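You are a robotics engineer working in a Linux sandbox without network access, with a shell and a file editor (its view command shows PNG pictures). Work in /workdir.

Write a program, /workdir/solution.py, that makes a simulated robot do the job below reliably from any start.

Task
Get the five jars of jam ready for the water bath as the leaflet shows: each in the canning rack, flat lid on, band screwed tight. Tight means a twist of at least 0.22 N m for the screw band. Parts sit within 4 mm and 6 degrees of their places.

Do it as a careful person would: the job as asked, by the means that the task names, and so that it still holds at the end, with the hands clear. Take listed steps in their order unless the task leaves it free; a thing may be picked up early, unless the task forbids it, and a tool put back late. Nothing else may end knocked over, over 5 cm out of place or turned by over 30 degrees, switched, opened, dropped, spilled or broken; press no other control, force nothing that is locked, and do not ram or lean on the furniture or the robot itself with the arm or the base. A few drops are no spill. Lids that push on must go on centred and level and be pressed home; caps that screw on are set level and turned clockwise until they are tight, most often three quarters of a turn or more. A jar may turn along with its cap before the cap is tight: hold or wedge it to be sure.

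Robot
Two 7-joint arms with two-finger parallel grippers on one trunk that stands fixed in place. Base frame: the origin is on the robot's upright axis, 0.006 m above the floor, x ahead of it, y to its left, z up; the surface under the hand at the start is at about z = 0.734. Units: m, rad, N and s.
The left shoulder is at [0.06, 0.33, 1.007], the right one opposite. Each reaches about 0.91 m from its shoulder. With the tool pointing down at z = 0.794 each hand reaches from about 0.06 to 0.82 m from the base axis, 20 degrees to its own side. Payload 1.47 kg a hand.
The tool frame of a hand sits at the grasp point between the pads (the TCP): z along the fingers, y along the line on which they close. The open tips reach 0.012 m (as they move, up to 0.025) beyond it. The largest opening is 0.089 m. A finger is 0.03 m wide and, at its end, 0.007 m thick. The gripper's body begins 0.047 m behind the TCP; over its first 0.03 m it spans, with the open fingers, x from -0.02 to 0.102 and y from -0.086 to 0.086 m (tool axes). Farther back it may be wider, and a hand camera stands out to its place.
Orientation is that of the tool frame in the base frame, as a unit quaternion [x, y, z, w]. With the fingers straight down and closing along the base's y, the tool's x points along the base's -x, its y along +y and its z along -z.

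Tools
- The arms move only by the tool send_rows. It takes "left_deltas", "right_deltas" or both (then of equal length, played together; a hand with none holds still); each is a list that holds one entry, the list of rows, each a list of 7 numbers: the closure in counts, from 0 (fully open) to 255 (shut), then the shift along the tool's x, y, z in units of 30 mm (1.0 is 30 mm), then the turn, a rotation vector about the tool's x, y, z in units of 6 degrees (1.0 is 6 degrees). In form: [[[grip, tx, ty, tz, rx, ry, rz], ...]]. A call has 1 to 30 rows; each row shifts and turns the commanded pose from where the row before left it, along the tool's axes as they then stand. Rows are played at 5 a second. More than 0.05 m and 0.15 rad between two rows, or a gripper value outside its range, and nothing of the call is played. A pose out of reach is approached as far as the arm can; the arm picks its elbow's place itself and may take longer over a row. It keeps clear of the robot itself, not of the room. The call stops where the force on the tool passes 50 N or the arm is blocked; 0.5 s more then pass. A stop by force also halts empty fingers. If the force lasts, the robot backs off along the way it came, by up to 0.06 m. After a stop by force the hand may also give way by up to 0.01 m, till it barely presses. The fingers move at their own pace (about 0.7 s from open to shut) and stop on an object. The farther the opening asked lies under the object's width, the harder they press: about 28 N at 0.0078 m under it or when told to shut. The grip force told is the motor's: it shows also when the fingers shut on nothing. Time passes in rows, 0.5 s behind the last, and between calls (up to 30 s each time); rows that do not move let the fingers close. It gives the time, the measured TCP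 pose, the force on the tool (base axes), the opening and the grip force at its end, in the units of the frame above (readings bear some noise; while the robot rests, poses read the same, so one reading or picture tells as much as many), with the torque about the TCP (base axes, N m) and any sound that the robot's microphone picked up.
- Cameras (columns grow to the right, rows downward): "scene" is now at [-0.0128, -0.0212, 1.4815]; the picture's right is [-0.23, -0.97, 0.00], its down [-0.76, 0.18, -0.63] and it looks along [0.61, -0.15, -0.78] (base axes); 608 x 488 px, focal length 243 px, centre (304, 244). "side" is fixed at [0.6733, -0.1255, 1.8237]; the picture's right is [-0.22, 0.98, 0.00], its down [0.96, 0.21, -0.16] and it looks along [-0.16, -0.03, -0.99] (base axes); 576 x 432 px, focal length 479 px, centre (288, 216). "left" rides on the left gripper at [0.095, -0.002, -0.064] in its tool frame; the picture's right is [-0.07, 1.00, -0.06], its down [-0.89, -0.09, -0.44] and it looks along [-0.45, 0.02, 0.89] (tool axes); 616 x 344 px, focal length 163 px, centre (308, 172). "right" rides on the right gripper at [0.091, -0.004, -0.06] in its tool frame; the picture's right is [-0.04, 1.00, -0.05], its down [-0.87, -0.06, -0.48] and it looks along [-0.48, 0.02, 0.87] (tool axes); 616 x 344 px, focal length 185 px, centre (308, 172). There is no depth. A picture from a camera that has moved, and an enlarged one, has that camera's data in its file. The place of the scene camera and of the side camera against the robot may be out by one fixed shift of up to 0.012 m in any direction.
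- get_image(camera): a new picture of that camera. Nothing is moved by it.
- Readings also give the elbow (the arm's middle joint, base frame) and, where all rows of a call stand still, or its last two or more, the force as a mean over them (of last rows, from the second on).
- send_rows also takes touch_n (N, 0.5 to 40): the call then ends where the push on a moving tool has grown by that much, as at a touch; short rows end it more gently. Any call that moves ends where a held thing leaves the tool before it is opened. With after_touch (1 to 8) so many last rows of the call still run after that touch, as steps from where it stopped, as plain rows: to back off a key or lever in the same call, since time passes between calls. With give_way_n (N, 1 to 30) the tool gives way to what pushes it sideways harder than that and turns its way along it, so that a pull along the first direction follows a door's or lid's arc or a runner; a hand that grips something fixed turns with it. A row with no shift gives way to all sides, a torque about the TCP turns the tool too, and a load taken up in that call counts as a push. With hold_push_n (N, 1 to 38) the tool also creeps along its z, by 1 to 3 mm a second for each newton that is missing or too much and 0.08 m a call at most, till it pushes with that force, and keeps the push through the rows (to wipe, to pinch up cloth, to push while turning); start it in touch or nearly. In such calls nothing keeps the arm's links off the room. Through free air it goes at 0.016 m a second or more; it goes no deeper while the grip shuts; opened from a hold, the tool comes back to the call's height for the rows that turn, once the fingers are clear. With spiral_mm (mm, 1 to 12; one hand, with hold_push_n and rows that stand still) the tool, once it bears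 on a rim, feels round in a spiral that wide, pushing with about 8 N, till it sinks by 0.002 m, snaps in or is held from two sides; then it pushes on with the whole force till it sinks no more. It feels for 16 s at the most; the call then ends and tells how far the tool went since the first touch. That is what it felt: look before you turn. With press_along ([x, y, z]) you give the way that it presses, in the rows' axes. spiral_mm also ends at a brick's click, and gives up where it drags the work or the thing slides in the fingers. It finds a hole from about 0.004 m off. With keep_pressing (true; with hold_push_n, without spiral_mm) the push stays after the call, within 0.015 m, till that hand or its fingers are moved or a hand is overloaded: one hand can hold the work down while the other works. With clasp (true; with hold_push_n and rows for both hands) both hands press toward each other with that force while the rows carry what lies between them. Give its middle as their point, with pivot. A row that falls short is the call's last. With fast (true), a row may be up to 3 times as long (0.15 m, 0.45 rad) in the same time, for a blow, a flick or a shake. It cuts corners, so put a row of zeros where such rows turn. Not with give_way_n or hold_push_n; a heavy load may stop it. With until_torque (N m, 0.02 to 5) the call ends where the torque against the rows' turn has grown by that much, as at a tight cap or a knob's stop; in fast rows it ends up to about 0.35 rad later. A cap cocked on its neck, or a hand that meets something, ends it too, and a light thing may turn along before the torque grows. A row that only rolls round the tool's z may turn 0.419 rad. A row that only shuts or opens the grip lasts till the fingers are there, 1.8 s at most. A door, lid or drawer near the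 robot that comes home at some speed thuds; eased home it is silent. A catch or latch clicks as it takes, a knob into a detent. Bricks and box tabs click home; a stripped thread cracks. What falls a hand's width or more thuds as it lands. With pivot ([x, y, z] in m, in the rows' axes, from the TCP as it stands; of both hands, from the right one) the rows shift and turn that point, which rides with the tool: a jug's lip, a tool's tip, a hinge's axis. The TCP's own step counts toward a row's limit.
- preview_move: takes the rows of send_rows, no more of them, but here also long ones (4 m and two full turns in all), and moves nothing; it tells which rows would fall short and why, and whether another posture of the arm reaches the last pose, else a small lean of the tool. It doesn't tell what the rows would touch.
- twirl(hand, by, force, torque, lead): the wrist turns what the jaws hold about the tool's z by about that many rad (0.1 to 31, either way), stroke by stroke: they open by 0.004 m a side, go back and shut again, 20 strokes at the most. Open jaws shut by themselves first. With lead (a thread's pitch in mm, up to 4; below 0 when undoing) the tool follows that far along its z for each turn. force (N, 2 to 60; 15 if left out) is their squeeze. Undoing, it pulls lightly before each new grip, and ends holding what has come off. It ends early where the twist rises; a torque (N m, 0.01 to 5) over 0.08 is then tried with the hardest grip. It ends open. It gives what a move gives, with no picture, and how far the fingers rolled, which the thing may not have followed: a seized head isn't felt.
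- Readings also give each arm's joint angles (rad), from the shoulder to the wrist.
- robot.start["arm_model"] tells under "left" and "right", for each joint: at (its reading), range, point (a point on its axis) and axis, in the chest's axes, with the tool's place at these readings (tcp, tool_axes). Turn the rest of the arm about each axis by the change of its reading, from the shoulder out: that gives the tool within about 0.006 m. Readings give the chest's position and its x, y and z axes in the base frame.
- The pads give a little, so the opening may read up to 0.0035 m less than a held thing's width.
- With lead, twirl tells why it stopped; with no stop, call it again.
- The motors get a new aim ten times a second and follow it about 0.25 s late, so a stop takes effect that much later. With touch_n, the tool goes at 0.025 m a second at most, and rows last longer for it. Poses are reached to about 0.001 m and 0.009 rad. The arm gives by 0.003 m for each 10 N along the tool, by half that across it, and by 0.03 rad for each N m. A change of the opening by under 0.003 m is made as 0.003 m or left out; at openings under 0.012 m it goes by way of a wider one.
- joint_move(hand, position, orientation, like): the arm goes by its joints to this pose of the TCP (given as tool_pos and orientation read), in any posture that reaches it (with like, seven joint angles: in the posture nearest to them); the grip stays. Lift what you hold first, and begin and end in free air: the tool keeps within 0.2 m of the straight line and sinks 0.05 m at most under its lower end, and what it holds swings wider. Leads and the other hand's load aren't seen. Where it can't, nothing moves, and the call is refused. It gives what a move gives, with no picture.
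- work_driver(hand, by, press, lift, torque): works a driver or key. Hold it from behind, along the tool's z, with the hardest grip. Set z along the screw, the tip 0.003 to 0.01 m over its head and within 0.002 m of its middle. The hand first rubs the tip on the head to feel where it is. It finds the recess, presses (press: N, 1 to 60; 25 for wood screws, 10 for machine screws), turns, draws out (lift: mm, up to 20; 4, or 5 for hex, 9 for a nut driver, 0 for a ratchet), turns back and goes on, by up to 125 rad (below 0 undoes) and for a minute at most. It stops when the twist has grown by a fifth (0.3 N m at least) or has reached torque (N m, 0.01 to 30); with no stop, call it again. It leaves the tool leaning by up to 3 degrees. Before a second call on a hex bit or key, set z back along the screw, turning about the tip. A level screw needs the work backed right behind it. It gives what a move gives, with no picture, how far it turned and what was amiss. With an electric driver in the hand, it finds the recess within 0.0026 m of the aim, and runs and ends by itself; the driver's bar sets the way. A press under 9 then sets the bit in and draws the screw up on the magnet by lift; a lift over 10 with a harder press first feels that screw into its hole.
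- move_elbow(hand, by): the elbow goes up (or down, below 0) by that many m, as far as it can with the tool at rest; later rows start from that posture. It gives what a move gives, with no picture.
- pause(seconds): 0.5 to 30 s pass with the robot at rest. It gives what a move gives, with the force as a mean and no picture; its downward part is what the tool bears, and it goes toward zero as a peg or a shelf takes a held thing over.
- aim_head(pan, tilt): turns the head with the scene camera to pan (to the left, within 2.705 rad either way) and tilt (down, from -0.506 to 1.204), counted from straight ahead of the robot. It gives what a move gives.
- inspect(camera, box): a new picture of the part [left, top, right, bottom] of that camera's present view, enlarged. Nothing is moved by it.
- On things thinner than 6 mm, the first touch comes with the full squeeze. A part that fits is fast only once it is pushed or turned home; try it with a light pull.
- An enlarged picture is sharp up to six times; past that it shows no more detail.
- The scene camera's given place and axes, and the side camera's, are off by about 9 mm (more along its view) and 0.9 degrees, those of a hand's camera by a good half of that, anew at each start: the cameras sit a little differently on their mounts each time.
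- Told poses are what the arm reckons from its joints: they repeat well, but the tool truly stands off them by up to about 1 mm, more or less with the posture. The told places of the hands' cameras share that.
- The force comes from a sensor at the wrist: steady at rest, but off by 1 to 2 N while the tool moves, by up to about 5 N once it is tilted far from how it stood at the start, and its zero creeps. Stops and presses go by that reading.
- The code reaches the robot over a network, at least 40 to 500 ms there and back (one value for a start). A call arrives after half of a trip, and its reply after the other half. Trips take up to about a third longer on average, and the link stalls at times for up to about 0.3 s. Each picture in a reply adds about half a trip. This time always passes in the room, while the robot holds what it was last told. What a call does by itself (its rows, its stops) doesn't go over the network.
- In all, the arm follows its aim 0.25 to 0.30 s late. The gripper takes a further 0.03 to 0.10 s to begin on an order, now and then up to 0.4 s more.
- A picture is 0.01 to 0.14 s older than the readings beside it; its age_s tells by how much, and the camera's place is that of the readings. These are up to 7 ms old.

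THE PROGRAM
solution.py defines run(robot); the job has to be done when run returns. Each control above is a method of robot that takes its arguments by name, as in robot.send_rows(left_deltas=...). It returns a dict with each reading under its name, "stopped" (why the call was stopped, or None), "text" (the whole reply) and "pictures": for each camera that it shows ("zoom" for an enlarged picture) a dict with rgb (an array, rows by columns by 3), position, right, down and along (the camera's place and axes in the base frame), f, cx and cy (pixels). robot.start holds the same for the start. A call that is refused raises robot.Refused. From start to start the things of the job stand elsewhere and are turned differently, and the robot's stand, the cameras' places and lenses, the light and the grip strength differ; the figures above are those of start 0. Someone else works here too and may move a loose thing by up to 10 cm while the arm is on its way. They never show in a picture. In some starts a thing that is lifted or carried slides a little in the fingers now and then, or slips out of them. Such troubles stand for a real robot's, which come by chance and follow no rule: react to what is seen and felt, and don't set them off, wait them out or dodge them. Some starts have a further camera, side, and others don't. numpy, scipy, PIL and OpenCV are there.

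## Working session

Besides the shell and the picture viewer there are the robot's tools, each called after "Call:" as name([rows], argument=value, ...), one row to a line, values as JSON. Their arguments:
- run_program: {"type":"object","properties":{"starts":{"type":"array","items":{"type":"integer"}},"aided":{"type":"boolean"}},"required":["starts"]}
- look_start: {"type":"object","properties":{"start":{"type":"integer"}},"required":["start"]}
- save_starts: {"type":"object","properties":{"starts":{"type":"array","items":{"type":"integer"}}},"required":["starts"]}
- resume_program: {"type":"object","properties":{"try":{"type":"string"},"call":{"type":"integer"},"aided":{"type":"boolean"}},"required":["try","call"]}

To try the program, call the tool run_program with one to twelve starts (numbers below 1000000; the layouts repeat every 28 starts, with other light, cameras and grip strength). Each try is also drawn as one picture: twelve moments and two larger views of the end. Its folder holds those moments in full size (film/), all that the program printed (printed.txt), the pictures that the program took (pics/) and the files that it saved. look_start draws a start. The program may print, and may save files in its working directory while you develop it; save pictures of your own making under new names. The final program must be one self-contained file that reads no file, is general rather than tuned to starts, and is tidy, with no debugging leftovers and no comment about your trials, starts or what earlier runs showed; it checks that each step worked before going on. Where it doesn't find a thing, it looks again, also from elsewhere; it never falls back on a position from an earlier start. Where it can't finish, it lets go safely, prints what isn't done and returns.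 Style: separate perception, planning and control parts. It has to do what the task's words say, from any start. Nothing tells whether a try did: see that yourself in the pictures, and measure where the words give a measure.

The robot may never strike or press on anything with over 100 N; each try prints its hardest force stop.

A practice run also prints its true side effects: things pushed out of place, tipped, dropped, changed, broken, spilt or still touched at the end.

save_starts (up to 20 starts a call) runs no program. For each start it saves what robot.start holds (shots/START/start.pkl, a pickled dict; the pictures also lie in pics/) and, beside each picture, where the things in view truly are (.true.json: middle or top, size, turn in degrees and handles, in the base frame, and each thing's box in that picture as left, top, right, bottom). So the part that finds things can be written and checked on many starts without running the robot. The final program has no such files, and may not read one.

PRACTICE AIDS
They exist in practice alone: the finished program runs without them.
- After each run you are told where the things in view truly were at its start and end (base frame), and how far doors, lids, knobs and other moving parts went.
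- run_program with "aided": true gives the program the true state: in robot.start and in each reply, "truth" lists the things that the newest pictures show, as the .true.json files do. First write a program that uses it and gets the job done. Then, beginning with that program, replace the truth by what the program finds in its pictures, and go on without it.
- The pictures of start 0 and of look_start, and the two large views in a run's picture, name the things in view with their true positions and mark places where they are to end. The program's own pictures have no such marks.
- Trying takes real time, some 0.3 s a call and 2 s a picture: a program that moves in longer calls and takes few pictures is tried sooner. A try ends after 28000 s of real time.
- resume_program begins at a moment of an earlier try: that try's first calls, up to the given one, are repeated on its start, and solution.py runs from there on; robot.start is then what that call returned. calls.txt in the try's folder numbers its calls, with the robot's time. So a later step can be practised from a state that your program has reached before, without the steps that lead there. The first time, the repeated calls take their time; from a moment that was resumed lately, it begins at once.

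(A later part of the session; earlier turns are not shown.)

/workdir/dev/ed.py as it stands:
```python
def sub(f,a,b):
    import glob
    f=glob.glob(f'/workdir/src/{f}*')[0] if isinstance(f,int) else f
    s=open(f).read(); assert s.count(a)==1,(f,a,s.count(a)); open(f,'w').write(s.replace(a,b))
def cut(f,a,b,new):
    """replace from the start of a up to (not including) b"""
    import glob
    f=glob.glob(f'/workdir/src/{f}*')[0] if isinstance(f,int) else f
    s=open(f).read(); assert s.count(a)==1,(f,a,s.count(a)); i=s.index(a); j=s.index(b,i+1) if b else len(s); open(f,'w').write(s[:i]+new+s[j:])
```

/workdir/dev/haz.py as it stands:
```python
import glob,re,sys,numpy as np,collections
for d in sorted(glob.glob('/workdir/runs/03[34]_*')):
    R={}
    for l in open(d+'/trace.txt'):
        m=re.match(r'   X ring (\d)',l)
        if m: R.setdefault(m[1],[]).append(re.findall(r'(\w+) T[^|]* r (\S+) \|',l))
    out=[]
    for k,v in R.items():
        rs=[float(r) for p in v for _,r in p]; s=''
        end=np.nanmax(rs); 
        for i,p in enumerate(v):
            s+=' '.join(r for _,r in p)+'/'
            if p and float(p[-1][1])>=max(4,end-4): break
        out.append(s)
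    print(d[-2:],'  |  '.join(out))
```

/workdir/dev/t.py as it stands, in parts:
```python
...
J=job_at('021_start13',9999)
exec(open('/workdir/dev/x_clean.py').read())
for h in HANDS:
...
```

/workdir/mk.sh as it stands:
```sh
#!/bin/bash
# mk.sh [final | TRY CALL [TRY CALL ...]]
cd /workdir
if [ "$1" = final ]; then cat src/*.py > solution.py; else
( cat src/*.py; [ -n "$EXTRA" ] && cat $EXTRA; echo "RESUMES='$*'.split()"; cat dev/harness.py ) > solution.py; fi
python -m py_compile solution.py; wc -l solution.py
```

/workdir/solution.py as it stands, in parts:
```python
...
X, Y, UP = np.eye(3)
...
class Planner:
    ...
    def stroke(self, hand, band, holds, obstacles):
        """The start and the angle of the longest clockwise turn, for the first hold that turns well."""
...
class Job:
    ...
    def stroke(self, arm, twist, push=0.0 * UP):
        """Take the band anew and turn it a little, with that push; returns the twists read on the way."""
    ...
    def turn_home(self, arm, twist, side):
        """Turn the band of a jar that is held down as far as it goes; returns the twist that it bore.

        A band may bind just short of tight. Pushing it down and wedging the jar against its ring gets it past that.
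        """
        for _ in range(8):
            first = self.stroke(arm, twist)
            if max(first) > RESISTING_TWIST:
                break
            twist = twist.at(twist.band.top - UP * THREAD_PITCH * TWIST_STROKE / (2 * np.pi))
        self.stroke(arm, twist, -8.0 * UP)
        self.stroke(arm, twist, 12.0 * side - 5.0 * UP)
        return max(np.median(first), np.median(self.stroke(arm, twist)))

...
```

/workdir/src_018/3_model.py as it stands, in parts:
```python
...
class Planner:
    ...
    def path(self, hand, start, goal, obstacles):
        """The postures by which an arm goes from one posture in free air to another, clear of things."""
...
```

```bash
cd /workdir && sed -n 160,300p src/5_job.py; python dev/haz.py 2>&1 | tail -30
```

```text
        found = [part for lift in (LIFTS if anywhere else LIFTS[:1])
                 for part in find_parts(view, self.model(kind, middle, lift), half, allowed)]
        for part in best_of(found, len(found)):
            if kind == "jar" and not anywhere:
                closer = self.cameras.zoom(view.camera, part.middle, 0.08)
                part, = best_of([part, fit_part([closer], self.model(kind, part.top), 0.015)], 1)
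            if allowed(part.top):
                self.loose.append(part)

    def follow_rack(self, rack):
        """Take the rack to stand as now seen, with all that is in it."""
        change = Pose(rack.centre, about(UP, rack.yaw - self.rack.yaw)) @ Pose(-self.rack.centre, np.eye(3))
        self.rings = [{kind: part.moved(change) for kind, part in ring.items()} for ring in self.rings]
        self.rack = rack

    def relocate_rack(self):
        self.park(*HANDS)
        sighting = sight_rack(self.cameras.zoom("scene", self.rack.centre, 0.14), self.rack, reach=0.008)
        if sighting:
            self.follow_rack(sighting.rack)
        else:
            sighting = self.spot_rack(self.rack.scale, (1.0,))
            rack = find_rings([sighting.view], sighting.rack)
            self.follow_rack(replace(rack, yaw=nearest_yaw(rack.yaw, self.rack.yaw, 2 * np.pi / COUNT)))

    def further_views(self):
        """Closer views of the rack and the table, by the head and then by the hands, each with its middle."""
        for ahead, aside in [(0.0, 0.0), *product((-0.15, 0.15), (0.5, 0.17, -0.17, -0.5))]:
            middle = self.rack.centre + [ahead, aside, 0.0]
            yield self.cameras.zoom("scene", middle, 0.22), middle
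        for hand, (ahead, aside) in product(HANDS, [(0.05, 0.05), (0.1, 0.35), (-0.12, 0.3)]):
            middle = self.rack.centre + [ahead, aside * SIDE[hand], 0.0]
            lookouts = self.planner.lookouts(hand, middle, self.obstacles(), [(0.0, 0.2, 0.0)])
            for _ in self.visit(self.take_arm(hand), lookouts):
                yield self.cameras.zoom(hand, middle, 0.22), middle

    def survey(self, kind):
        """See how things stand now; look on from elsewhere while parts of the kind are missing."""
        self.relocate_rack()
        view = self.cameras.whole("scene")
        self.leaflet, self.ground = find_leaflet(view, self.rack), Ground(view, self.rack)
        before = self.loose
        self.loose = [part for part in before if self.rack.covers(part.top) and not part.failures]
        for middle in (self.rack.centre + 0.33 * Y, self.rack.centre - 0.33 * Y):
            view = self.cameras.zoom("scene", middle, 0.36)
            for wanted in SEATED:
                if any(wanted not in ring for ring in self.rings):
                    self.gather(view, wanted, middle, 0.36)
        for view, middle in self.further_views() if self.lacks(kind) else ():
            self.gather(view, kind, middle, 0.22, anywhere=True)
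            if not self.lacks(kind):
                break
        for part in self.loose:
            part.failures = sum(old.failures for old in before if level_distance(old.top, part.top) < 0.02)

    def view_of(self, arm, *parts):
        ends = [end for part in parts for end in (part.top, part.top - part.axis * part.height)]
        return self.cameras.zoom(arm.hand, ends, parts[0].radius + 0.025)

    def look(self, arm, part, reach=0.006):
        """The part as the hand's camera finds it near where it is taken to be, or None."""
        view = self.view_of(arm, part)
        found = track_part(view, part, reach)
        return found if is_seen(view, found) else None

    def check(self, arm, part, reach=0.006):
        found = self.look(arm, part, reach)
        if not found:
            raise Mishap(f"the {part.kind} isn't where it should be")
        return found

    def locate(self, arm, part, pose):
        """A loose part as seen from two sides on the way to the pose, on the head camera's line of sight."""
        sight = self.cameras.lenses["scene"].pose.p - part.top
        guesses = [replace(part, top=part.top + sight * lift / sight[2], axis=UP) for lift in (0.0, -0.015, 0.015)]
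        lookouts = self.planner.side_lookouts(arm.hand, pose, self.obstacles())
        views = [self.view_of(arm, *guesses) for _ in self.visit(arm, lookouts)]
        self.travel(arm, pose)
        views.insert(0, self.view_of(arm, *guesses))
        found = search_part(views, guesses + [part])
        if not is_seen(views[0], found):
            raise Mishap(f"the {part.kind} isn't where it was")
        return found

    # ---- picking and placing ----

    def pick(self, arm, part, hold_costs):
        """Take the part up; returns it in the tool's frame."""
        holds = [(hold, cost) for (hold, _), cost in zip(holds_of(part), hold_costs) if np.isfinite(cost)]
        obstacles = self.obstacles(part)
        arm.grip(2 * part.radius + WIDE)
        grasp = self.planner.best_pose(arm.hand, part, holds, WIDE, obstacles, arm.roll)
        part = self.locate(arm, part, self.above(grasp))
        grasp = self.planner.best_pose(arm.hand, part, holds, WIDE, obstacles, arm.roll)
        clear = part.axis * ((part.top - grasp.p) @ part.axis + 0.04)
        self.travel(arm, self.above(grasp.shifted(clear)))
        arm.approach(grasp.shifted(clear))
        found = self.check(arm, part)
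        grasp = grasp.shifted(found.top - part.top)
        arm.settle(grasp.shifted(clear))
        if arm.feel(grasp, 0.003) and np.linalg.norm(arm.pose.p - grasp.p) > 0.003:
            raise Mishap(f"the fingers don't get down beside the {part.kind}")
        part = self.check(arm, found)
        arm.grip(0.0)
        self.origin = arm.pose
        if abs(arm.read("opening") - 2 * part.radius) > 0.007:
            raise Mishap(f"the fingers didn't shut on the {part.kind}")
        held = part.moved(arm.pose.inverse())
        arm.rise(self.rack.table + CARRY_HEIGHT)
        return replace(held, top=held.top * [1, 0, 1], axis=unit(held.axis * [1, 0, 1]))

    def check_held(self, arm, held):
        """The held part in the tool's frame: as it was taken, unless it is seen to have slid."""
        if not arm.holding:
            raise Mishap(f"the {held.kind} has slipped out of the fingers")
        seen = self.check(arm, held.moved(arm.pose), 0.012).moved(arm.pose.inverse())
        slid = np.linalg.norm(seen.top - held.top) > (0.0035 if held.kind == "lid" else 0.0018)
        return seen if slid or np.linalg.norm(seen.axis - held.axis) > 0.055 else held

    def note(self, ring, part):
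        """Take a part at a ring to be as seen; a band has its lid and its jar right under it."""
        if part.kind == "band":
            self.rings[ring] = {kind: replace(under, top=np.r_[part.top[:2], under.top[2]])
                                for kind, under in self.rings[ring].items()}
        self.rings[ring][part.kind] = part

    def check_ring(self, arm, ring):
        """Look at the uppermost thing at a ring, or else at the rack, or else at what stands in the other rings."""
        for part in list(self.rings[ring].values())[-1:]:
            found = self.look(arm, part)
            if found:
                shift = Pose((found.top - part.top) * LEVEL, np.eye(3))
                self.rings[ring] = {kind: other.moved(shift) for kind, other in self.rings[ring].items()}
                return
        sighting = sight_rack(self.cameras.zoom(arm.hand, self.rack.centre, 0.11), self.rack, reach=0.008)
        if sighting:
            self.follow_rack(sighting.rack)
        elif not any(self.look(arm, list(parts.values())[-1]) for parts in self.rings if parts):
            raise Mishap("the rack isn't where it was")

    def bring(self, arm, held, ring):
13 3 4 6 6/  |  4 7 7 7/  |  0 0 6 7/  |  -1 7 7 8/  |  0 -1 0 5/6 7 7 7/7 8 8 9/
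28 -1 0 4 5/  |  0 1 1 1/6 7 7 7/  |  1 6 8 10/  |  1 4 6 6/  |  1 5 6 7/
30 5 4 7 8/  |  0 6 7 7/  |  5 7 7 7/  |  6 7 7 8/  |  4 5 6 5/
32 9 9 9 15/  |  16 26 28 29 29/  |  15 21 24 24/  |  14 16 17 17/17 17 17 18/  |  0 6 6 7/6 7 7 7/7 10 11 12/
33 0 6 6 7/7 7 9 9/10 11 11 13/  |  5 6 6 6/  |  0 1 0 3/6 7 8 8/8 9 8 11/  |  6 6 8 9/  |  4 6 7 7/
34 1 0 0 5/  |  0 5 7 6/  |  0 -1 0 2/5 5 6 6/  |  0 1 5 6/6 6 7 7/10 12 12 13/  |  0 0 0 1/0 1 1 0/1 1 1 1/1 1 1 2/
35 16 19 19 19/  |  1 0 0 1/0 5 4 6/  |  0 0 0 1/1 5 5 6/  |  5 6 6 6/  |  -1 3 5 6/
36 1 7 8 8/  |  13 14 14 14/  |  10 10 11 11/  |  6 6 7 8/  |  0 -1 7 7/
38 0 -1 -1 5/  |  6 6 7 7/  |  1 1 9 9/  |  0 5 7 8/  |  1 1 8 8/
39 0 4 5 5/  |  0 0 0 0/5 5 6 6/  |  0 0 6 7/7 7 8 7/7 8 8 10/  |  5 5 6 6/  |  6 6 6 6/
40 1 1 2 1/2 5 7 7/  |  -1 -1 0 0/0 0 0 0/0 0 0 0/1 1 0 1/  |  6 7 7 8/  |  0 0 0 -1/5 6 6 6/
42 4 6 6 7/  |  0 8 8 8/  |  5 7 9 9/  |  7 10 12 12/13 13 13 14/  |  0 0 5 7/
43 2 4 5 5/  |  4 5 5 6/  |  5 5 9 9/  |  5 6 7 7/  |  3 3 3 4/
```

```bash
cd /workdir && cat > /tmp/e.py <<'EOF'
import sys; sys.path.insert(0,'/workdir/dev')
from ed import *
sub(5,'''        A band may bind just short of tight. Pushing it down and wedging the jar against its ring gets it past that.
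''','''        A band may bind just short of tight, so it is also turned while pushed down, against the ring, up and across.
''')
sub(5,'''        self.stroke(arm, twist, -8.0 * UP)
        self.stroke(arm, twist, 12.0 * side - 5.0 * UP)
''','''        for push in (-8.0 * UP, 12.0 * side - 5.0 * UP, 8.0 * UP, 10.0 * np.cross(side, UP) - 3.0 * UP):
            self.stroke(arm, twist, push)
''')
EOF
python /tmp/e.py && ./mk.sh final && awk 'length>120' solution.py; python -m pyflakes solution.py 2>/dev/null; cp -r src src_036; cat dev/total2.py
```

```text
1798 solution.py
import pickle,sys,glob,numpy as np
for d in sorted(glob.glob(f'/workdir/runs/{sys.argv[1]}*')):
    C=pickle.load(open(d+'/checks.pkl','rb')); rings=[]
    for c in C:
        p=c['part'][2]
        if p['kind']!='band' or not c['truth']: continue
        o=[]
        for k in ('screw band','canning jar'):
            ts=[t for t in c['truth'] if t['name']==k and np.hypot(*(np.array(t['centre'])-p['top'])[:2])<.02]
            o.append(ts[0] if ts else None)
        if None in o: continue
        rel=(o[1]['yaw']-o[0]['yaw'])%360
        r=next((r for r in rings if np.hypot(*(r['top']-p['top'])[:2])<.03),None)
        if r is None: r={}; rings.append(r)
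        r['top']=p['top']
        if 'set_down' in c['at']: r['set']=rel
        elif 'release' in c['at']: r['screwed']=rel
        elif 'centre' in c['at']: r['end']=rel
    print(d[-8:],'%.3f'%p['scale'],' | '.join('%d %d'%((r['screwed']-r['set'])%360+360,(r['end']-r['set'])%360+360) for r in rings if 'end' in r))
```

Call:
run_program(starts=[18,19,20,21,22,23,24,25,26,27], aided=false)

```text
start 18: the program ran to its end; ended at 3102 s after 1888 calls; force stops 0; side effects: none; picture: runs/036_start18/film.png
truly, at the start (base frame, m): canning rack middle [0.556, -0.03, 0.776], turned -75.0 degrees; canning jar middle [0.647, 0.262, 0.791], turned 49.0 degrees; flat lid middle [0.658, -0.214, 0.77], turned 94.0 degrees; canning jar middle [0.597, 0.15, 0.791], turned -137.0 degrees; flat lid middle [0.654, -0.302, 0.77], turned -91.0 degrees; canning jar middle [0.514, 0.276, 0.791], turned -134.0 degrees; flat lid middle [0.562, -0.215, 0.77], turned -68.0 degrees; canning jar middle [0.378, 0.041, 0.783], turned 144.0 degrees; flat lid middle [0.553, -0.307, 0.77], turned -90.0 degrees; canning jar middle [0.581, 0.37, 0.791], turned -179.0 degrees; flat lid middle [0.464, -0.219, 0.77], turned -64.0 degrees; screw band middle [0.518, 0.189, 0.763], turned 162.0 degrees; screw band middle [0.588, 0.518, 0.755], turned 121.0 degrees; screw band middle [0.387, 0.385, 0.76], turned -23.0 degrees; screw band middle [0.582, -0.486, 0.755], turned -134.0 degrees; screw band middle [0.459, -0.377, 0.764], turned -4.0 degrees
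truly, at the end (base frame, m): canning rack middle [0.561, -0.021, 0.776], turned -77.0 degrees; canning jar middle [0.638, -0.004, 0.79], turned 122.0 degrees; flat lid middle [0.488, 0.007, 0.825], turned -105.0 degrees; canning jar middle [0.51, -0.082, 0.79], turned 8.0 degrees; flat lid middle [0.569, 0.056, 0.825], turned 102.0 degrees; canning jar middle [0.488, 0.007, 0.79], turned -53.0 degrees; flat lid middle [0.639, -0.004, 0.825], turned 45.0 degrees; canning jar middle [0.602, -0.088, 0.79], turned -87.0 degrees; flat lid middle [0.601, -0.089, 0.825], turned 88.0 degrees; canning jar middle [0.569, 0.056, 0.79], turned -45.0 degrees; flat lid middle [0.511, -0.083, 0.825], turned 110.0 degrees; screw band middle [0.51, -0.082, 0.821], turned 26.0 degrees; screw band middle [0.569, 0.056, 0.821], turned 125.0 degrees; screw band middle [0.488, 0.007, 0.821], turned -144.0 degrees; screw band middle [0.602, -0.088, 0.821], turned 78.0 degrees; screw band middle [0.638, -0.004, 0.821], turned 158.0 degrees
Ring 1 is ready; its band bore 0.34, 0.46, 0.38, 0.34 N m.
Ring 2 is ready; its band bore 0.40, 0.48, 0.37, 0.42 N m.
Ring 3 is ready; its band bore 0.40, 0.42, 0.44, 0.40 N m.
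Ring 4 is ready; its band bore 0.34, 0.43, 0.36, 0.46 N m.
Ring 5 is ready; its band bore 0.39, 0.38, 0.42, 0.44 N m.

start 19: the program ran to its end; ended at 5356 s after 2112 calls; force stops 0; side effects: none; picture: runs/036_start19/film.png
truly, at the start (base frame, m): canning rack middle [0.637, -0.113, 0.772], turned -98.0 degrees; canning jar middle [0.446, 0.155, 0.778], turned -147.0 degrees; flat lid middle [0.663, -0.309, 0.769], turned -79.0 degrees; canning jar middle [0.602, 0.302, 0.786], turned -136.0 degrees; flat lid middle [0.676, -0.385, 0.769], turned -113.0 degrees; canning jar middle [0.61, 0.209, 0.786], turned 43.0 degrees; flat lid middle [0.561, -0.318, 0.769], turned 99.0 degrees; canning jar middle [0.467, -0.137, 0.778], turned 124.0 degrees; flat lid middle [0.578, -0.409, 0.769], turned -69.0 degrees; canning jar middle [0.487, 0.003, 0.778], turned 56.0 degrees; flat lid middle [0.469, -0.332, 0.769], turned -111.0 degrees; screw band middle [0.73, 0.274, 0.761], turned -157.0 degrees; screw band middle [0.508, 0.307, 0.761], turned -150.0 degrees; screw band middle [0.718, 0.118, 0.761], turned 56.0 degrees; screw band middle [0.521, -0.532, 0.762], turned 117.0 degrees; screw band middle [0.45, -0.28, 0.759], turned -8.0 degrees
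truly, at the end (base frame, m): canning rack middle [0.641, -0.105, 0.772], turned -100.0 degrees; canning jar middle [0.711, -0.116, 0.785], turned 42.0 degrees; flat lid middle [0.651, -0.173, 0.815], turned 134.0 degrees; canning jar middle [0.593, -0.055, 0.785], turned -97.0 degrees; flat lid middle [0.711, -0.117, 0.815], turned 128.0 degrees; canning jar middle [0.579, -0.136, 0.785], turned 178.0 degrees; flat lid middle [0.579, -0.136, 0.815], turned -106.0 degrees; canning jar middle [0.675, -0.045, 0.785], turned 116.0 degrees; flat lid middle [0.593, -0.056, 0.815], turned 42.0 degrees; canning jar middle [0.651, -0.173, 0.785], turned -138.0 degrees; flat lid middle [0.649, -0.082, 0.767], turned 105.0 degrees; screw band middle [0.579, -0.136, 0.812], turned -68.0 degrees; screw band middle [0.593, -0.055, 0.812], turned 80.0 degrees; screw band middle [0.718, 0.118, 0.761], turned 56.0 degrees; screw band middle [0.651, -0.173, 0.812], turned 11.0 degrees; screw band middle [0.711, -0.116, 0.812], turned -165.0 degrees
Trouble: stopped (right hand): the held thing left the tool; the commanded pose is now the measured one
Trouble: no further lid is to be found
Trouble: no further lid is to be found
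Trouble: no further lid is to be found
Trouble: the fingers didn't shut on the lid
Trouble: no further lid is to be found
Trouble: no further lid is to be found
Trouble: no further lid is to be found
Trouble: no further lid is to be found
Ring 1 is ready; its band bore 0.37, 0.33, 0.21, 0.41, 0.28 N m.
Not done: ring 2 lacks its lid, band.
Ring 3 is ready; its band bore 0.33, 0.42, 0.28, 0.38 N m.
Ring 4 is ready; its band bore 0.14, 0.37, 0.33, 0.18, 0.38, 0.31 N m.
Ring 5 is ready; its band bore 0.46, 0.36, 0.40, 0.33 N m.

start 20: the program ran to its end; ended at 3180 s after 2043 calls; force stops 0; side effects: none; picture: runs/036_start20/film.png
truly, at the start (base frame, m): canning rack middle [0.59, 0.046, 0.767], turned -103.0 degrees; canning jar middle [0.604, 0.36, 0.781], turned -160.0 degrees; flat lid middle [0.646, -0.2, 0.762], turned -84.0 degrees; canning jar middle [0.416, 0.227, 0.781], turned 106.0 degrees; flat lid middle [0.652, -0.285, 0.762], turned 112.0 degrees; canning jar middle [0.541, 0.312, 0.781], turned 6.0 degrees; flat lid middle [0.557, -0.205, 0.762], turned -110.0 degrees; canning jar middle [0.462, 0.34, 0.781], turned 135.0 degrees; flat lid middle [0.549, -0.282, 0.762], turned 76.0 degrees; canning jar middle [0.416, 0.15, 0.774], turned 46.0 degrees; flat lid middle [0.459, -0.207, 0.762], turned -84.0 degrees; screw band middle [0.482, 0.565, 0.747], turned -115.0 degrees; screw band middle [0.581, 0.464, 0.752], turned 147.0 degrees; screw band middle [0.405, 0.401, 0.755], turned -75.0 degrees; screw band middle [0.561, -0.402, 0.755], turned -80.0 degrees; screw band middle [0.418, 0.001, 0.747], turned 135.0 degrees
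truly, at the end (base frame, m): canning rack middle [0.595, 0.054, 0.767], turned -105.0 degrees; canning jar middle [0.667, 0.034, 0.781], turned -52.0 degrees; flat lid middle [0.524, 0.027, 0.814], turned 69.0 degrees; canning jar middle [0.525, 0.028, 0.781], turned -139.0 degrees; flat lid middle [0.666, 0.035, 0.814], turned -103.0 degrees; canning jar middle [0.55, 0.111, 0.781], turned 105.0 degrees; flat lid middle [0.6, -0.021, 0.814], turned 70.0 degrees; canning jar middle [0.635, 0.114, 0.781], turned 152.0 degrees; flat lid middle [0.549, 0.11, 0.814], turned -132.0 degrees; canning jar middle [0.599, -0.021, 0.781], turned -169.0 degrees; flat lid middle [0.635, 0.114, 0.814], turned -33.0 degrees; screw band middle [0.635, 0.114, 0.81], turned 30.0 degrees; screw band middle [0.667, 0.034, 0.81], turned 10.0 degrees; screw band middle [0.525, 0.028, 0.81], turned -37.0 degrees; screw band middle [0.599, -0.021, 0.81], turned 73.0 degrees; screw band middle [0.55, 0.111, 0.81], turned -43.0 degrees
Ring 1 is ready; its band bore 0.30, 0.27, 0.32, 0.26 N m.
Ring 2 is ready; its band bore 0.21, 0.40, 0.35, 0.33, 0.27 N m.
Ring 3 is ready; its band bore 0.36, 0.37, 0.35, 0.44 N m.
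Ring 4 is ready; its band bore 0.26, 0.38, 0.43, 0.37 N m.
Ring 5 is ready; its band bore 0.40, 0.33, 0.36, 0.40 N m.

start 21: the program ran to its end; ended at 3830 s after 2230 calls; force stops 0; side effects: none; picture: runs/036_start21/film.png
truly, at the start (base frame, m): canning rack middle [0.513, -0.202, 0.772], turned -111.0 degrees; canning jar middle [0.535, 0.291, 0.778], turned 69.0 degrees; flat lid middle [0.551, -0.41, 0.767], turned -95.0 degrees; canning jar middle [0.609, -0.035, 0.778], turned 20.0 degrees; flat lid middle [0.55, -0.491, 0.767], turned -82.0 degrees; canning jar middle [0.493, 0.116, 0.785], turned 20.0 degrees; flat lid middle [0.46, -0.405, 0.767], turned 78.0 degrees; canning jar middle [0.413, -0.018, 0.781], turned -113.0 degrees; flat lid middle [0.447, -0.488, 0.767], turned 88.0 degrees; canning jar middle [0.815, 0.071, 0.778], turned -102.0 degrees; flat lid middle [0.361, -0.394, 0.767], turned 64.0 degrees; screw band middle [0.618, 0.225, 0.761], turned -105.0 degrees; screw band middle [0.424, 0.238, 0.761], turned -86.0 degrees; screw band middle [0.378, 0.138, 0.761], turned 9.0 degrees; screw band middle [0.378, -0.589, 0.761], turned 127.0 degrees; screw band middle [0.354, -0.278, 0.753], turned -62.0 degrees
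truly, at the end (base frame, m): canning rack middle [0.523, -0.188, 0.772], turned -114.0 degrees; canning jar middle [0.488, -0.128, 0.784], turned 147.0 degrees; flat lid middle [0.586, -0.218, 0.815], turned -150.0 degrees; canning jar middle [0.569, -0.136, 0.784], turned -16.0 degrees; flat lid middle [0.488, -0.128, 0.815], turned 75.0 degrees; canning jar middle [0.516, -0.259, 0.784], turned -68.0 degrees; flat lid middle [0.454, -0.201, 0.815], turned -152.0 degrees; canning jar middle [0.586, -0.218, 0.784], turned 151.0 degrees; flat lid middle [0.569, -0.136, 0.815], turned 100.0 degrees; canning jar middle [0.454, -0.202, 0.784], turned -48.0 degrees; flat lid middle [0.517, -0.259, 0.815], turned 35.0 degrees; screw band middle [0.454, -0.202, 0.811], turned -35.0 degrees; screw band middle [0.488, -0.128, 0.811], turned 30.0 degrees; screw band middle [0.586, -0.218, 0.811], turned 154.0 degrees; screw band middle [0.516, -0.259, 0.811], turned 20.0 degrees; screw band middle [0.569, -0.136, 0.811], turned -178.0 degrees
Trouble: the right hand has no room at the jar
Trouble: the jar doesn't go down to its place
Trouble: the left hand has no room at the jar
Trouble: the left hand has no room at the jar
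Trouble: the jar isn't where it was
Trouble: the jar isn't where it was
Trouble: the left hand has no room at the jar
Ring 1 is ready; its band bore 0.37, 0.34, 0.35, 0.36 N m.
Ring 2 is ready; its band bore 0.32, 0.36, 0.31, 0.42 N m.
Ring 3 is ready; its band bore 0.22, 0.43, 0.41, 0.48, 0.36 N m.
Ring 4 is ready; its band bore 0.34, 0.42, 0.38, 0.36 N m.
Ring 5 is ready; its band bore 0.32, 0.40, 0.29, 0.37 N m.

start 22: the program ran to its end; ended at 3075 s after 1988 calls; force stops 0; side effects: none; picture: runs/036_start22/film.png
truly, at the start (base frame, m): canning rack middle [0.494, -0.139, 0.77], turned -87.0 degrees; canning jar middle [0.709, 0.361, 0.776], turned 97.0 degrees; flat lid middle [0.569, -0.35, 0.766], turned -98.0 degrees; canning jar middle [0.601, 0.035, 0.784], turned -107.0 degrees; flat lid middle [0.571, -0.435, 0.766], turned -107.0 degrees; canning jar middle [0.506, 0.132, 0.784], turned -32.0 degrees; flat lid middle [0.482, -0.346, 0.766], turned 97.0 degrees; canning jar middle [0.59, 0.169, 0.784], turned -25.0 degrees; flat lid middle [0.469, -0.43, 0.766], turned -110.0 degrees; canning jar middle [0.409, 0.141, 0.784], turned 79.0 degrees; flat lid middle [0.383, -0.335, 0.766], turned -98.0 degrees; screw band middle [0.439, 0.409, 0.751], turned -127.0 degrees; screw band middle [0.525, 0.21, 0.759], turned -93.0 degrees; screw band middle [0.343, -0.031, 0.751], turned -91.0 degrees; screw band middle [0.393, -0.487, 0.759], turned 95.0 degrees; screw band middle [0.413, -0.589, 0.751], turned 92.0 degrees
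truly, at the end (base frame, m): canning rack middle [0.503, -0.129, 0.77], turned -90.0 degrees; canning jar middle [0.524, -0.061, 0.783], turned 81.0 degrees; flat lid middle [0.524, -0.061, 0.814], turned -46.0 degrees; canning jar middle [0.444, -0.088, 0.783], turned 104.0 degrees; flat lid middle [0.575, -0.13, 0.814], turned 146.0 degrees; canning jar middle [0.576, -0.129, 0.783], turned 162.0 degrees; flat lid middle [0.526, -0.194, 0.814], turned 29.0 degrees; canning jar middle [0.446, -0.17, 0.783], turned -145.0 degrees; flat lid middle [0.444, -0.088, 0.814], turned 169.0 degrees; canning jar middle [0.527, -0.194, 0.783], turned -48.0 degrees; flat lid middle [0.447, -0.171, 0.814], turned -158.0 degrees; screw band middle [0.524, -0.061, 0.81], turned -15.0 degrees; screw band middle [0.444, -0.088, 0.81], turned -155.0 degrees; screw band middle [0.576, -0.129, 0.81], turned 113.0 degrees; screw band middle [0.527, -0.194, 0.81], turned 25.0 degrees; screw band middle [0.446, -0.17, 0.81], turned -20.0 degrees
Ring 1 is ready; its band bore 0.31, 0.38, 0.34, 0.43 N m.
Ring 2 is ready; its band bore 0.38, 0.39, 0.42, 0.50 N m.
Ring 3 is ready; its band bore 0.35, 0.40, 0.34, 0.43 N m.
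Ring 4 is ready; its band bore 0.35, 0.37, 0.42, 0.38 N m.
Ring 5 is ready; its band bore 0.22, 0.33, 0.39, 0.41, 0.40 N m.

start 23: the program ran to its end; ended at 3019 s after 1766 calls; force stops 0; side effects: none; picture: runs/036_start23/film.png
truly, at the start (base frame, m): canning rack middle [0.556, -0.091, 0.759], turned -92.0 degrees; canning jar middle [0.634, 0.233, 0.773], turned 81.0 degrees; flat lid middle [0.603, -0.335, 0.755], turned 94.0 degrees; canning jar middle [0.597, 0.104, 0.773], turned -138.0 degrees; flat lid middle [0.591, -0.42, 0.755], turned -72.0 degrees; canning jar middle [0.517, 0.187, 0.773], turned -12.0 degrees; flat lid middle [0.501, -0.324, 0.755], turned -99.0 degrees; canning jar middle [0.521, 0.057, 0.769], turned -51.0 degrees; flat lid middle [0.497, -0.418, 0.755], turned -103.0 degrees; canning jar middle [0.383, 0.022, 0.765], turned -3.0 degrees; flat lid middle [0.413, -0.319, 0.755], turned 82.0 degrees; screw band middle [0.415, 0.286, 0.748], turned 103.0 degrees; screw band middle [0.55, 0.399, 0.74], turned 118.0 degrees; screw band middle [0.417, 0.168, 0.748], turned -165.0 degrees; screw band middle [0.63, -0.502, 0.748], turned -41.0 degrees; screw band middle [0.426, -0.502, 0.748], turned 89.0 degrees
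truly, at the end (base frame, m): canning rack middle [0.559, -0.087, 0.759], turned -95.0 degrees; canning jar middle [0.505, -0.04, 0.772], turned 160.0 degrees; flat lid middle [0.496, -0.124, 0.804], turned -143.0 degrees; canning jar middle [0.589, -0.022, 0.772], turned -20.0 degrees; flat lid middle [0.631, -0.094, 0.804], turned 57.0 degrees; canning jar middle [0.496, -0.124, 0.772], turned 61.0 degrees; flat lid middle [0.589, -0.023, 0.804], turned 58.0 degrees; canning jar middle [0.631, -0.094, 0.772], turned 37.0 degrees; flat lid middle [0.505, -0.04, 0.804], turned 45.0 degrees; canning jar middle [0.461, 0.028, 0.759], turned -95.0 degrees; flat lid middle [0.413, -0.319, 0.755], turned 82.0 degrees; screw band middle [0.589, -0.022, 0.8], turned 61.0 degrees; screw band middle [0.496, -0.124, 0.8], turned 39.0 degrees; screw band middle [0.505, -0.04, 0.8], turned 21.0 degrees; screw band middle [0.631, -0.094, 0.8], turned 149.0 degrees; screw band middle [0.426, -0.502, 0.748], turned 89.0 degrees
Trouble: stopped in row 7 (right hand): the held thing left the tool; the commanded pose is now the measured one
Trouble: the jar isn't where it was
Trouble: the fingers don't get down beside the jar
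Trouble: the jar isn't where it was
Trouble: the fingers don't get down beside the jar
Trouble: the jar isn't where it was
Trouble: the fingers don't get down beside the jar
Trouble: the jar isn't where it was
Trouble: the jar isn't where it was
Trouble: the band isn't where it should be
Ring 1 is ready; its band bore 0.39, 0.31, 0.40, 0.34 N m.
Ring 2 is ready; its band bore 0.34, 0.36, 0.33, 0.36 N m.
Ring 3 is ready; its band bore 0.40, 0.39, 0.38, 0.41 N m.
Ring 4 is ready; its band bore 0.35, 0.41, 0.17, 0.42, 0.30 N m.
Not done: ring 5 lacks its jar, lid, band.

start 24: the program ran to its end; ended at 3392 s after 2095 calls; force stops 0; side effects: none; picture: runs/036_start24/film.png
truly, at the start (base frame, m): canning rack middle [0.562, 0.004, 0.771], turned -72.0 degrees; canning jar middle [0.562, 0.318, 0.784], turned 48.0 degrees; flat lid middle [0.624, -0.244, 0.767], turned -82.0 degrees; canning jar middle [0.467, 0.186, 0.784], turned -128.0 degrees; flat lid middle [0.636, -0.338, 0.767], turned -85.0 degrees; canning jar middle [0.484, 0.298, 0.784], turned 156.0 degrees; flat lid middle [0.527, -0.256, 0.767], turned -90.0 degrees; canning jar middle [0.344, 0.347, 0.784], turned 130.0 degrees; flat lid middle [0.535, -0.351, 0.767], turned 78.0 degrees; canning jar middle [0.558, 0.214, 0.784], turned 14.0 degrees; flat lid middle [0.435, -0.274, 0.767], turned -64.0 degrees; screw band middle [0.464, 0.404, 0.76], turned -146.0 degrees; screw band middle [0.635, 0.339, 0.757], turned 64.0 degrees; screw band middle [0.373, -0.036, 0.752], turned -123.0 degrees; screw band middle [0.631, -0.456, 0.76], turned -79.0 degrees; screw band middle [0.405, -0.418, 0.76], turned 85.0 degrees
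truly, at the end (base frame, m): canning rack middle [0.571, 0.0, 0.771], turned -75.0 degrees; canning jar middle [0.61, -0.057, 0.783], turned 55.0 degrees; flat lid middle [0.639, 0.016, 0.815], turned 59.0 degrees; canning jar middle [0.528, -0.055, 0.783], turned -41.0 degrees; flat lid middle [0.527, -0.055, 0.815], turned 50.0 degrees; canning jar middle [0.574, 0.069, 0.783], turned -54.0 degrees; flat lid middle [0.609, -0.056, 0.815], turned -11.0 degrees; canning jar middle [0.639, 0.017, 0.783], turned 165.0 degrees; flat lid middle [0.508, 0.024, 0.815], turned 158.0 degrees; canning jar middle [0.507, 0.025, 0.783], turned 33.0 degrees; flat lid middle [0.574, 0.069, 0.815], turned 130.0 degrees; screw band middle [0.574, 0.069, 0.811], turned 104.0 degrees; screw band middle [0.639, 0.017, 0.811], turned -149.0 degrees; screw band middle [0.507, 0.025, 0.811], turned 51.0 degrees; screw band middle [0.61, -0.057, 0.811], turned -10.0 degrees; screw band middle [0.528, -0.055, 0.811], turned -43.0 degrees
Trouble: stopped (left hand): the held thing left the tool; the commanded pose is now the measured one
Ring 1 is ready; its band bore 0.30, 0.35, 0.31, 0.37 N m.
Ring 2 is ready; its band bore 0.29, 0.29, 0.32, 0.29 N m.
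Ring 3 is ready; its band bore 0.29, 0.32, 0.22, 0.34, 0.26 N m.
Ring 4 is ready; its band bore 0.28, 0.32, 0.29, 0.43 N m.
Ring 5 is ready; its band bore 0.32, 0.38, 0.23, 0.33, 0.40 N m.

start 25: the program ran to its end; ended at 3231 s after 1907 calls; force stops 0; side effects: none; picture: runs/036_start25/film.png
truly, at the start (base frame, m): canning rack middle [0.536, -0.043, 0.774], turned -105.0 degrees; canning jar middle [0.655, 0.288, 0.787], turned 63.0 degrees; flat lid middle [0.576, -0.268, 0.77], turned -68.0 degrees; canning jar middle [0.554, 0.126, 0.787], turned -114.0 degrees; flat lid middle [0.583, -0.359, 0.77], turned 83.0 degrees; canning jar middle [0.551, 0.262, 0.787], turned 105.0 degrees; flat lid middle [0.49, -0.268, 0.77], turned -89.0 degrees; canning jar middle [0.39, 0.058, 0.78], turned 95.0 degrees; flat lid middle [0.488, -0.359, 0.77], turned 104.0 degrees; canning jar middle [0.485, 0.148, 0.787], turned -149.0 degrees; flat lid middle [0.393, -0.273, 0.77], turned 72.0 degrees; screw band middle [0.497, 0.474, 0.755], turned -30.0 degrees; screw band middle [0.566, 0.346, 0.763], turned -60.0 degrees; screw band middle [0.364, 0.224, 0.755], turned 169.0 degrees; screw band middle [0.489, -0.465, 0.763], turned 86.0 degrees; screw band middle [0.309, -0.356, 0.755], turned -130.0 degrees
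truly, at the end (base frame, m): canning rack middle [0.542, -0.037, 0.774], turned -108.0 degrees; canning jar middle [0.473, -0.06, 0.786], turned 100.0 degrees; flat lid middle [0.5, 0.019, 0.818], turned -40.0 degrees; canning jar middle [0.5, 0.02, 0.786], turned -124.0 degrees; flat lid middle [0.473, -0.06, 0.818], turned -161.0 degrees; canning jar middle [0.584, 0.018, 0.786], turned 178.0 degrees; flat lid middle [0.584, 0.018, 0.818], turned 33.0 degrees; canning jar middle [0.608, -0.061, 0.786], turned 131.0 degrees; flat lid middle [0.608, -0.061, 0.818], turned -172.0 degrees; canning jar middle [0.541, -0.108, 0.786], turned -98.0 degrees; flat lid middle [0.542, -0.108, 0.818], turned 153.0 degrees; screw band middle [0.5, 0.02, 0.814], turned 82.0 degrees; screw band middle [0.473, -0.06, 0.814], turned 109.0 degrees; screw band middle [0.584, 0.018, 0.814], turned -14.0 degrees; screw band middle [0.541, -0.108, 0.814], turned 20.0 degrees; screw band middle [0.608, -0.061, 0.814], turned -22.0 degrees
Ring 1 is ready; its band bore 0.35, 0.39, 0.37, 0.39 N m.
Ring 2 is ready; its band bore 0.43, 0.40, 0.38, 0.45 N m.
Ring 3 is ready; its band bore 0.34, 0.37, 0.40, 0.41 N m.
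Ring 4 is ready; its band bore 0.34, 0.26, 0.42, 0.43 N m.
Ring 5 is ready; its band bore 0.52, 0.37, 0.47, 0.39 N m.

start 26: the program ran to its end; ended at 3106 s after 1992 calls; force stops 0; side effects: none; picture: runs/036_start26/film.png
truly, at the start (base frame, m): canning rack middle [0.614, -0.015, 0.766], turned -88.0 degrees; canning jar middle [0.517, 0.326, 0.779], turned -122.0 degrees; flat lid middle [0.674, -0.182, 0.762], turned -80.0 degrees; canning jar middle [0.439, 0.181, 0.775], turned 80.0 degrees; flat lid middle [0.677, -0.27, 0.762], turned -84.0 degrees; canning jar middle [0.6, 0.325, 0.779], turned 7.0 degrees; flat lid middle [0.576, -0.177, 0.762], turned -102.0 degrees; canning jar middle [0.429, 0.026, 0.771], turned -54.0 degrees; flat lid middle [0.58, -0.266, 0.762], turned 90.0 degrees; canning jar middle [0.569, 0.218, 0.779], turned 79.0 degrees; flat lid middle [0.481, -0.171, 0.762], turned -59.0 degrees; screw band middle [0.723, 0.392, 0.754], turned -103.0 degrees; screw band middle [0.672, 0.317, 0.754], turned -178.0 degrees; screw band middle [0.615, 0.438, 0.754], turned 49.0 degrees; screw band middle [0.54, -0.452, 0.747], turned 73.0 degrees; screw band middle [0.441, -0.079, 0.747], turned -137.0 degrees
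truly, at the end (base frame, m): canning rack middle [0.618, -0.02, 0.765], turned -90.0 degrees; canning jar middle [0.561, 0.021, 0.778], turned -163.0 degrees; flat lid middle [0.641, -0.087, 0.81], turned -28.0 degrees; canning jar middle [0.641, -0.087, 0.778], turned -18.0 degrees; flat lid middle [0.561, 0.021, 0.81], turned -65.0 degrees; canning jar middle [0.64, 0.047, 0.778], turned -90.0 degrees; flat lid middle [0.56, -0.063, 0.81], turned -17.0 degrees; canning jar middle [0.69, -0.02, 0.778], turned 112.0 degrees; flat lid middle [0.691, -0.021, 0.81], turned -65.0 degrees; canning jar middle [0.561, -0.063, 0.778], turned 129.0 degrees; flat lid middle [0.639, 0.047, 0.81], turned -103.0 degrees; screw band middle [0.64, 0.047, 0.806], turned -87.0 degrees; screw band middle [0.69, -0.02, 0.806], turned -104.0 degrees; screw band middle [0.561, 0.021, 0.806], turned 103.0 degrees; screw band middle [0.561, -0.063, 0.806], turned 85.0 degrees; screw band middle [0.641, -0.087, 0.806], turned -138.0 degrees
Trouble: the jar isn't where it should be
Ring 1 is ready; its band bore 0.35, 0.43, 0.38, 0.45 N m.
Ring 2 is ready; its band bore 0.36, 0.33, 0.29, 0.44 N m.
Ring 3 is ready; its band bore 0.41, 0.44, 0.35, 0.43 N m.
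Ring 4 is ready; its band bore 0.31, 0.38, 0.34, 0.39 N m.
Ring 5 is ready; its band bore 0.34, 0.32, 0.32, 0.38 N m.

start 27: the program ran to its end; ended at 2943 s after 1986 calls; force stops 0; side effects: none; picture: runs/036_start27/film.png
truly, at the start (base frame, m): canning rack middle [0.644, 0.001, 0.764], turned -104.0 degrees; canning jar middle [0.703, 0.357, 0.778], turned -55.0 degrees; flat lid middle [0.743, -0.277, 0.761], turned 53.0 degrees; canning jar middle [0.483, 0.075, 0.77], turned -37.0 degrees; flat lid middle [0.723, -0.359, 0.761], turned -82.0 degrees; canning jar middle [0.603, 0.236, 0.778], turned 118.0 degrees; flat lid middle [0.645, -0.262, 0.761], turned -107.0 degrees; canning jar middle [0.582, 0.168, 0.778], turned 127.0 degrees; flat lid middle [0.631, -0.349, 0.761], turned -67.0 degrees; canning jar middle [0.725, 0.238, 0.778], turned 93.0 degrees; flat lid middle [0.547, -0.238, 0.761], turned -118.0 degrees; screw band middle [0.514, 0.485, 0.746], turned -45.0 degrees; screw band middle [0.683, 0.477, 0.746], turned 162.0 degrees; screw band middle [0.468, 0.17, 0.754], turned 157.0 degrees; screw band middle [0.524, -0.302, 0.754], turned -118.0 degrees; screw band middle [0.486, -0.133, 0.746], turned 81.0 degrees
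truly, at the end (base frame, m): canning rack middle [0.645, 0.005, 0.764], turned -108.0 degrees; canning jar middle [0.582, -0.016, 0.776], turned -46.0 degrees; flat lid middle [0.708, -0.016, 0.806], turned -72.0 degrees; canning jar middle [0.645, -0.061, 0.776], turned 44.0 degrees; flat lid middle [0.686, 0.058, 0.806], turned -86.0 degrees; canning jar middle [0.686, 0.058, 0.776], turned -3.0 degrees; flat lid middle [0.605, 0.059, 0.806], turned -53.0 degrees; canning jar middle [0.605, 0.058, 0.776], turned 142.0 degrees; flat lid middle [0.582, -0.015, 0.806], turned 14.0 degrees; canning jar middle [0.708, -0.017, 0.776], turned -3.0 degrees; flat lid middle [0.645, -0.061, 0.806], turned -8.0 degrees; screw band middle [0.605, 0.058, 0.803], turned 135.0 degrees; screw band middle [0.683, 0.056, 0.808], turned -134.0 degrees; screw band middle [0.582, -0.016, 0.803], turned -141.0 degrees; screw band middle [0.708, -0.017, 0.803], turned -176.0 degrees; screw band middle [0.645, -0.061, 0.803], turned -91.0 degrees
Trouble: the left hand met something on its way
Trouble: the left hand met something on its way
Trouble: the band isn't where it should be
Trouble: the band isn't where it should be
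Trouble: the band isn't seen to sit well
Trouble: the band isn't seen to sit well
Trouble: the band isn't seen to sit well
Ring 1 is ready; its band bore 0.25, 0.34, 0.33, 0.30 N m.
Not done: the band at ring 2 isn't surely tight; it bore 0.23 N m.
Ring 3 is ready; its band bore 0.32, 0.33, 0.33, 0.41 N m.
Ring 4 is ready; its band bore 0.11, 0.35, 0.33, 0.40, 0.42 N m.
Ring 5 is ready; its band bore 0.30, 0.33, 0.36, 0.34 N m.
```

```bash
cd /workdir; ls runs/036_start27 runs/036_start27/film; ls runs/036_start27/pics | wc -l; cat runs/036_start27/printed.txt | head; sed -n 1,5p runs/036_start27/calls.txt
```

```text
runs/036_start27:
calls.txt
film
film.png
pics
printed.txt
solution.py

runs/036_start27/film:
00_0s.png
01_69s.png
02_165s.png
03_315s.png
04_588s.png
05_779s.png
06_962s.png
07_1313s.png
08_1792s.png
09_2203s.png
10_2575s.png
11_2943s.png
480
Trouble: the left hand met something on its way
Trouble: the left hand met something on its way
Trouble: the band isn't where it should be
Trouble: the band isn't where it should be
Trouble: the band isn't seen to sit well
Trouble: the band isn't seen to sit well
Trouble: the band isn't seen to sit well
Ring 1 is ready; its band bore 0.25, 0.34, 0.33, 0.30 N m.
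Not done: the band at ring 2 isn't surely tight; it bore 0.23 N m.
Ring 3 is ready; its band bore 0.32, 0.33, 0.33, 0.41 N m.
1 2.8 s joint_move
2 5.7 s joint_move
3 5.8 s inspect
4 5.9 s inspect
5 6.0 s inspect
```

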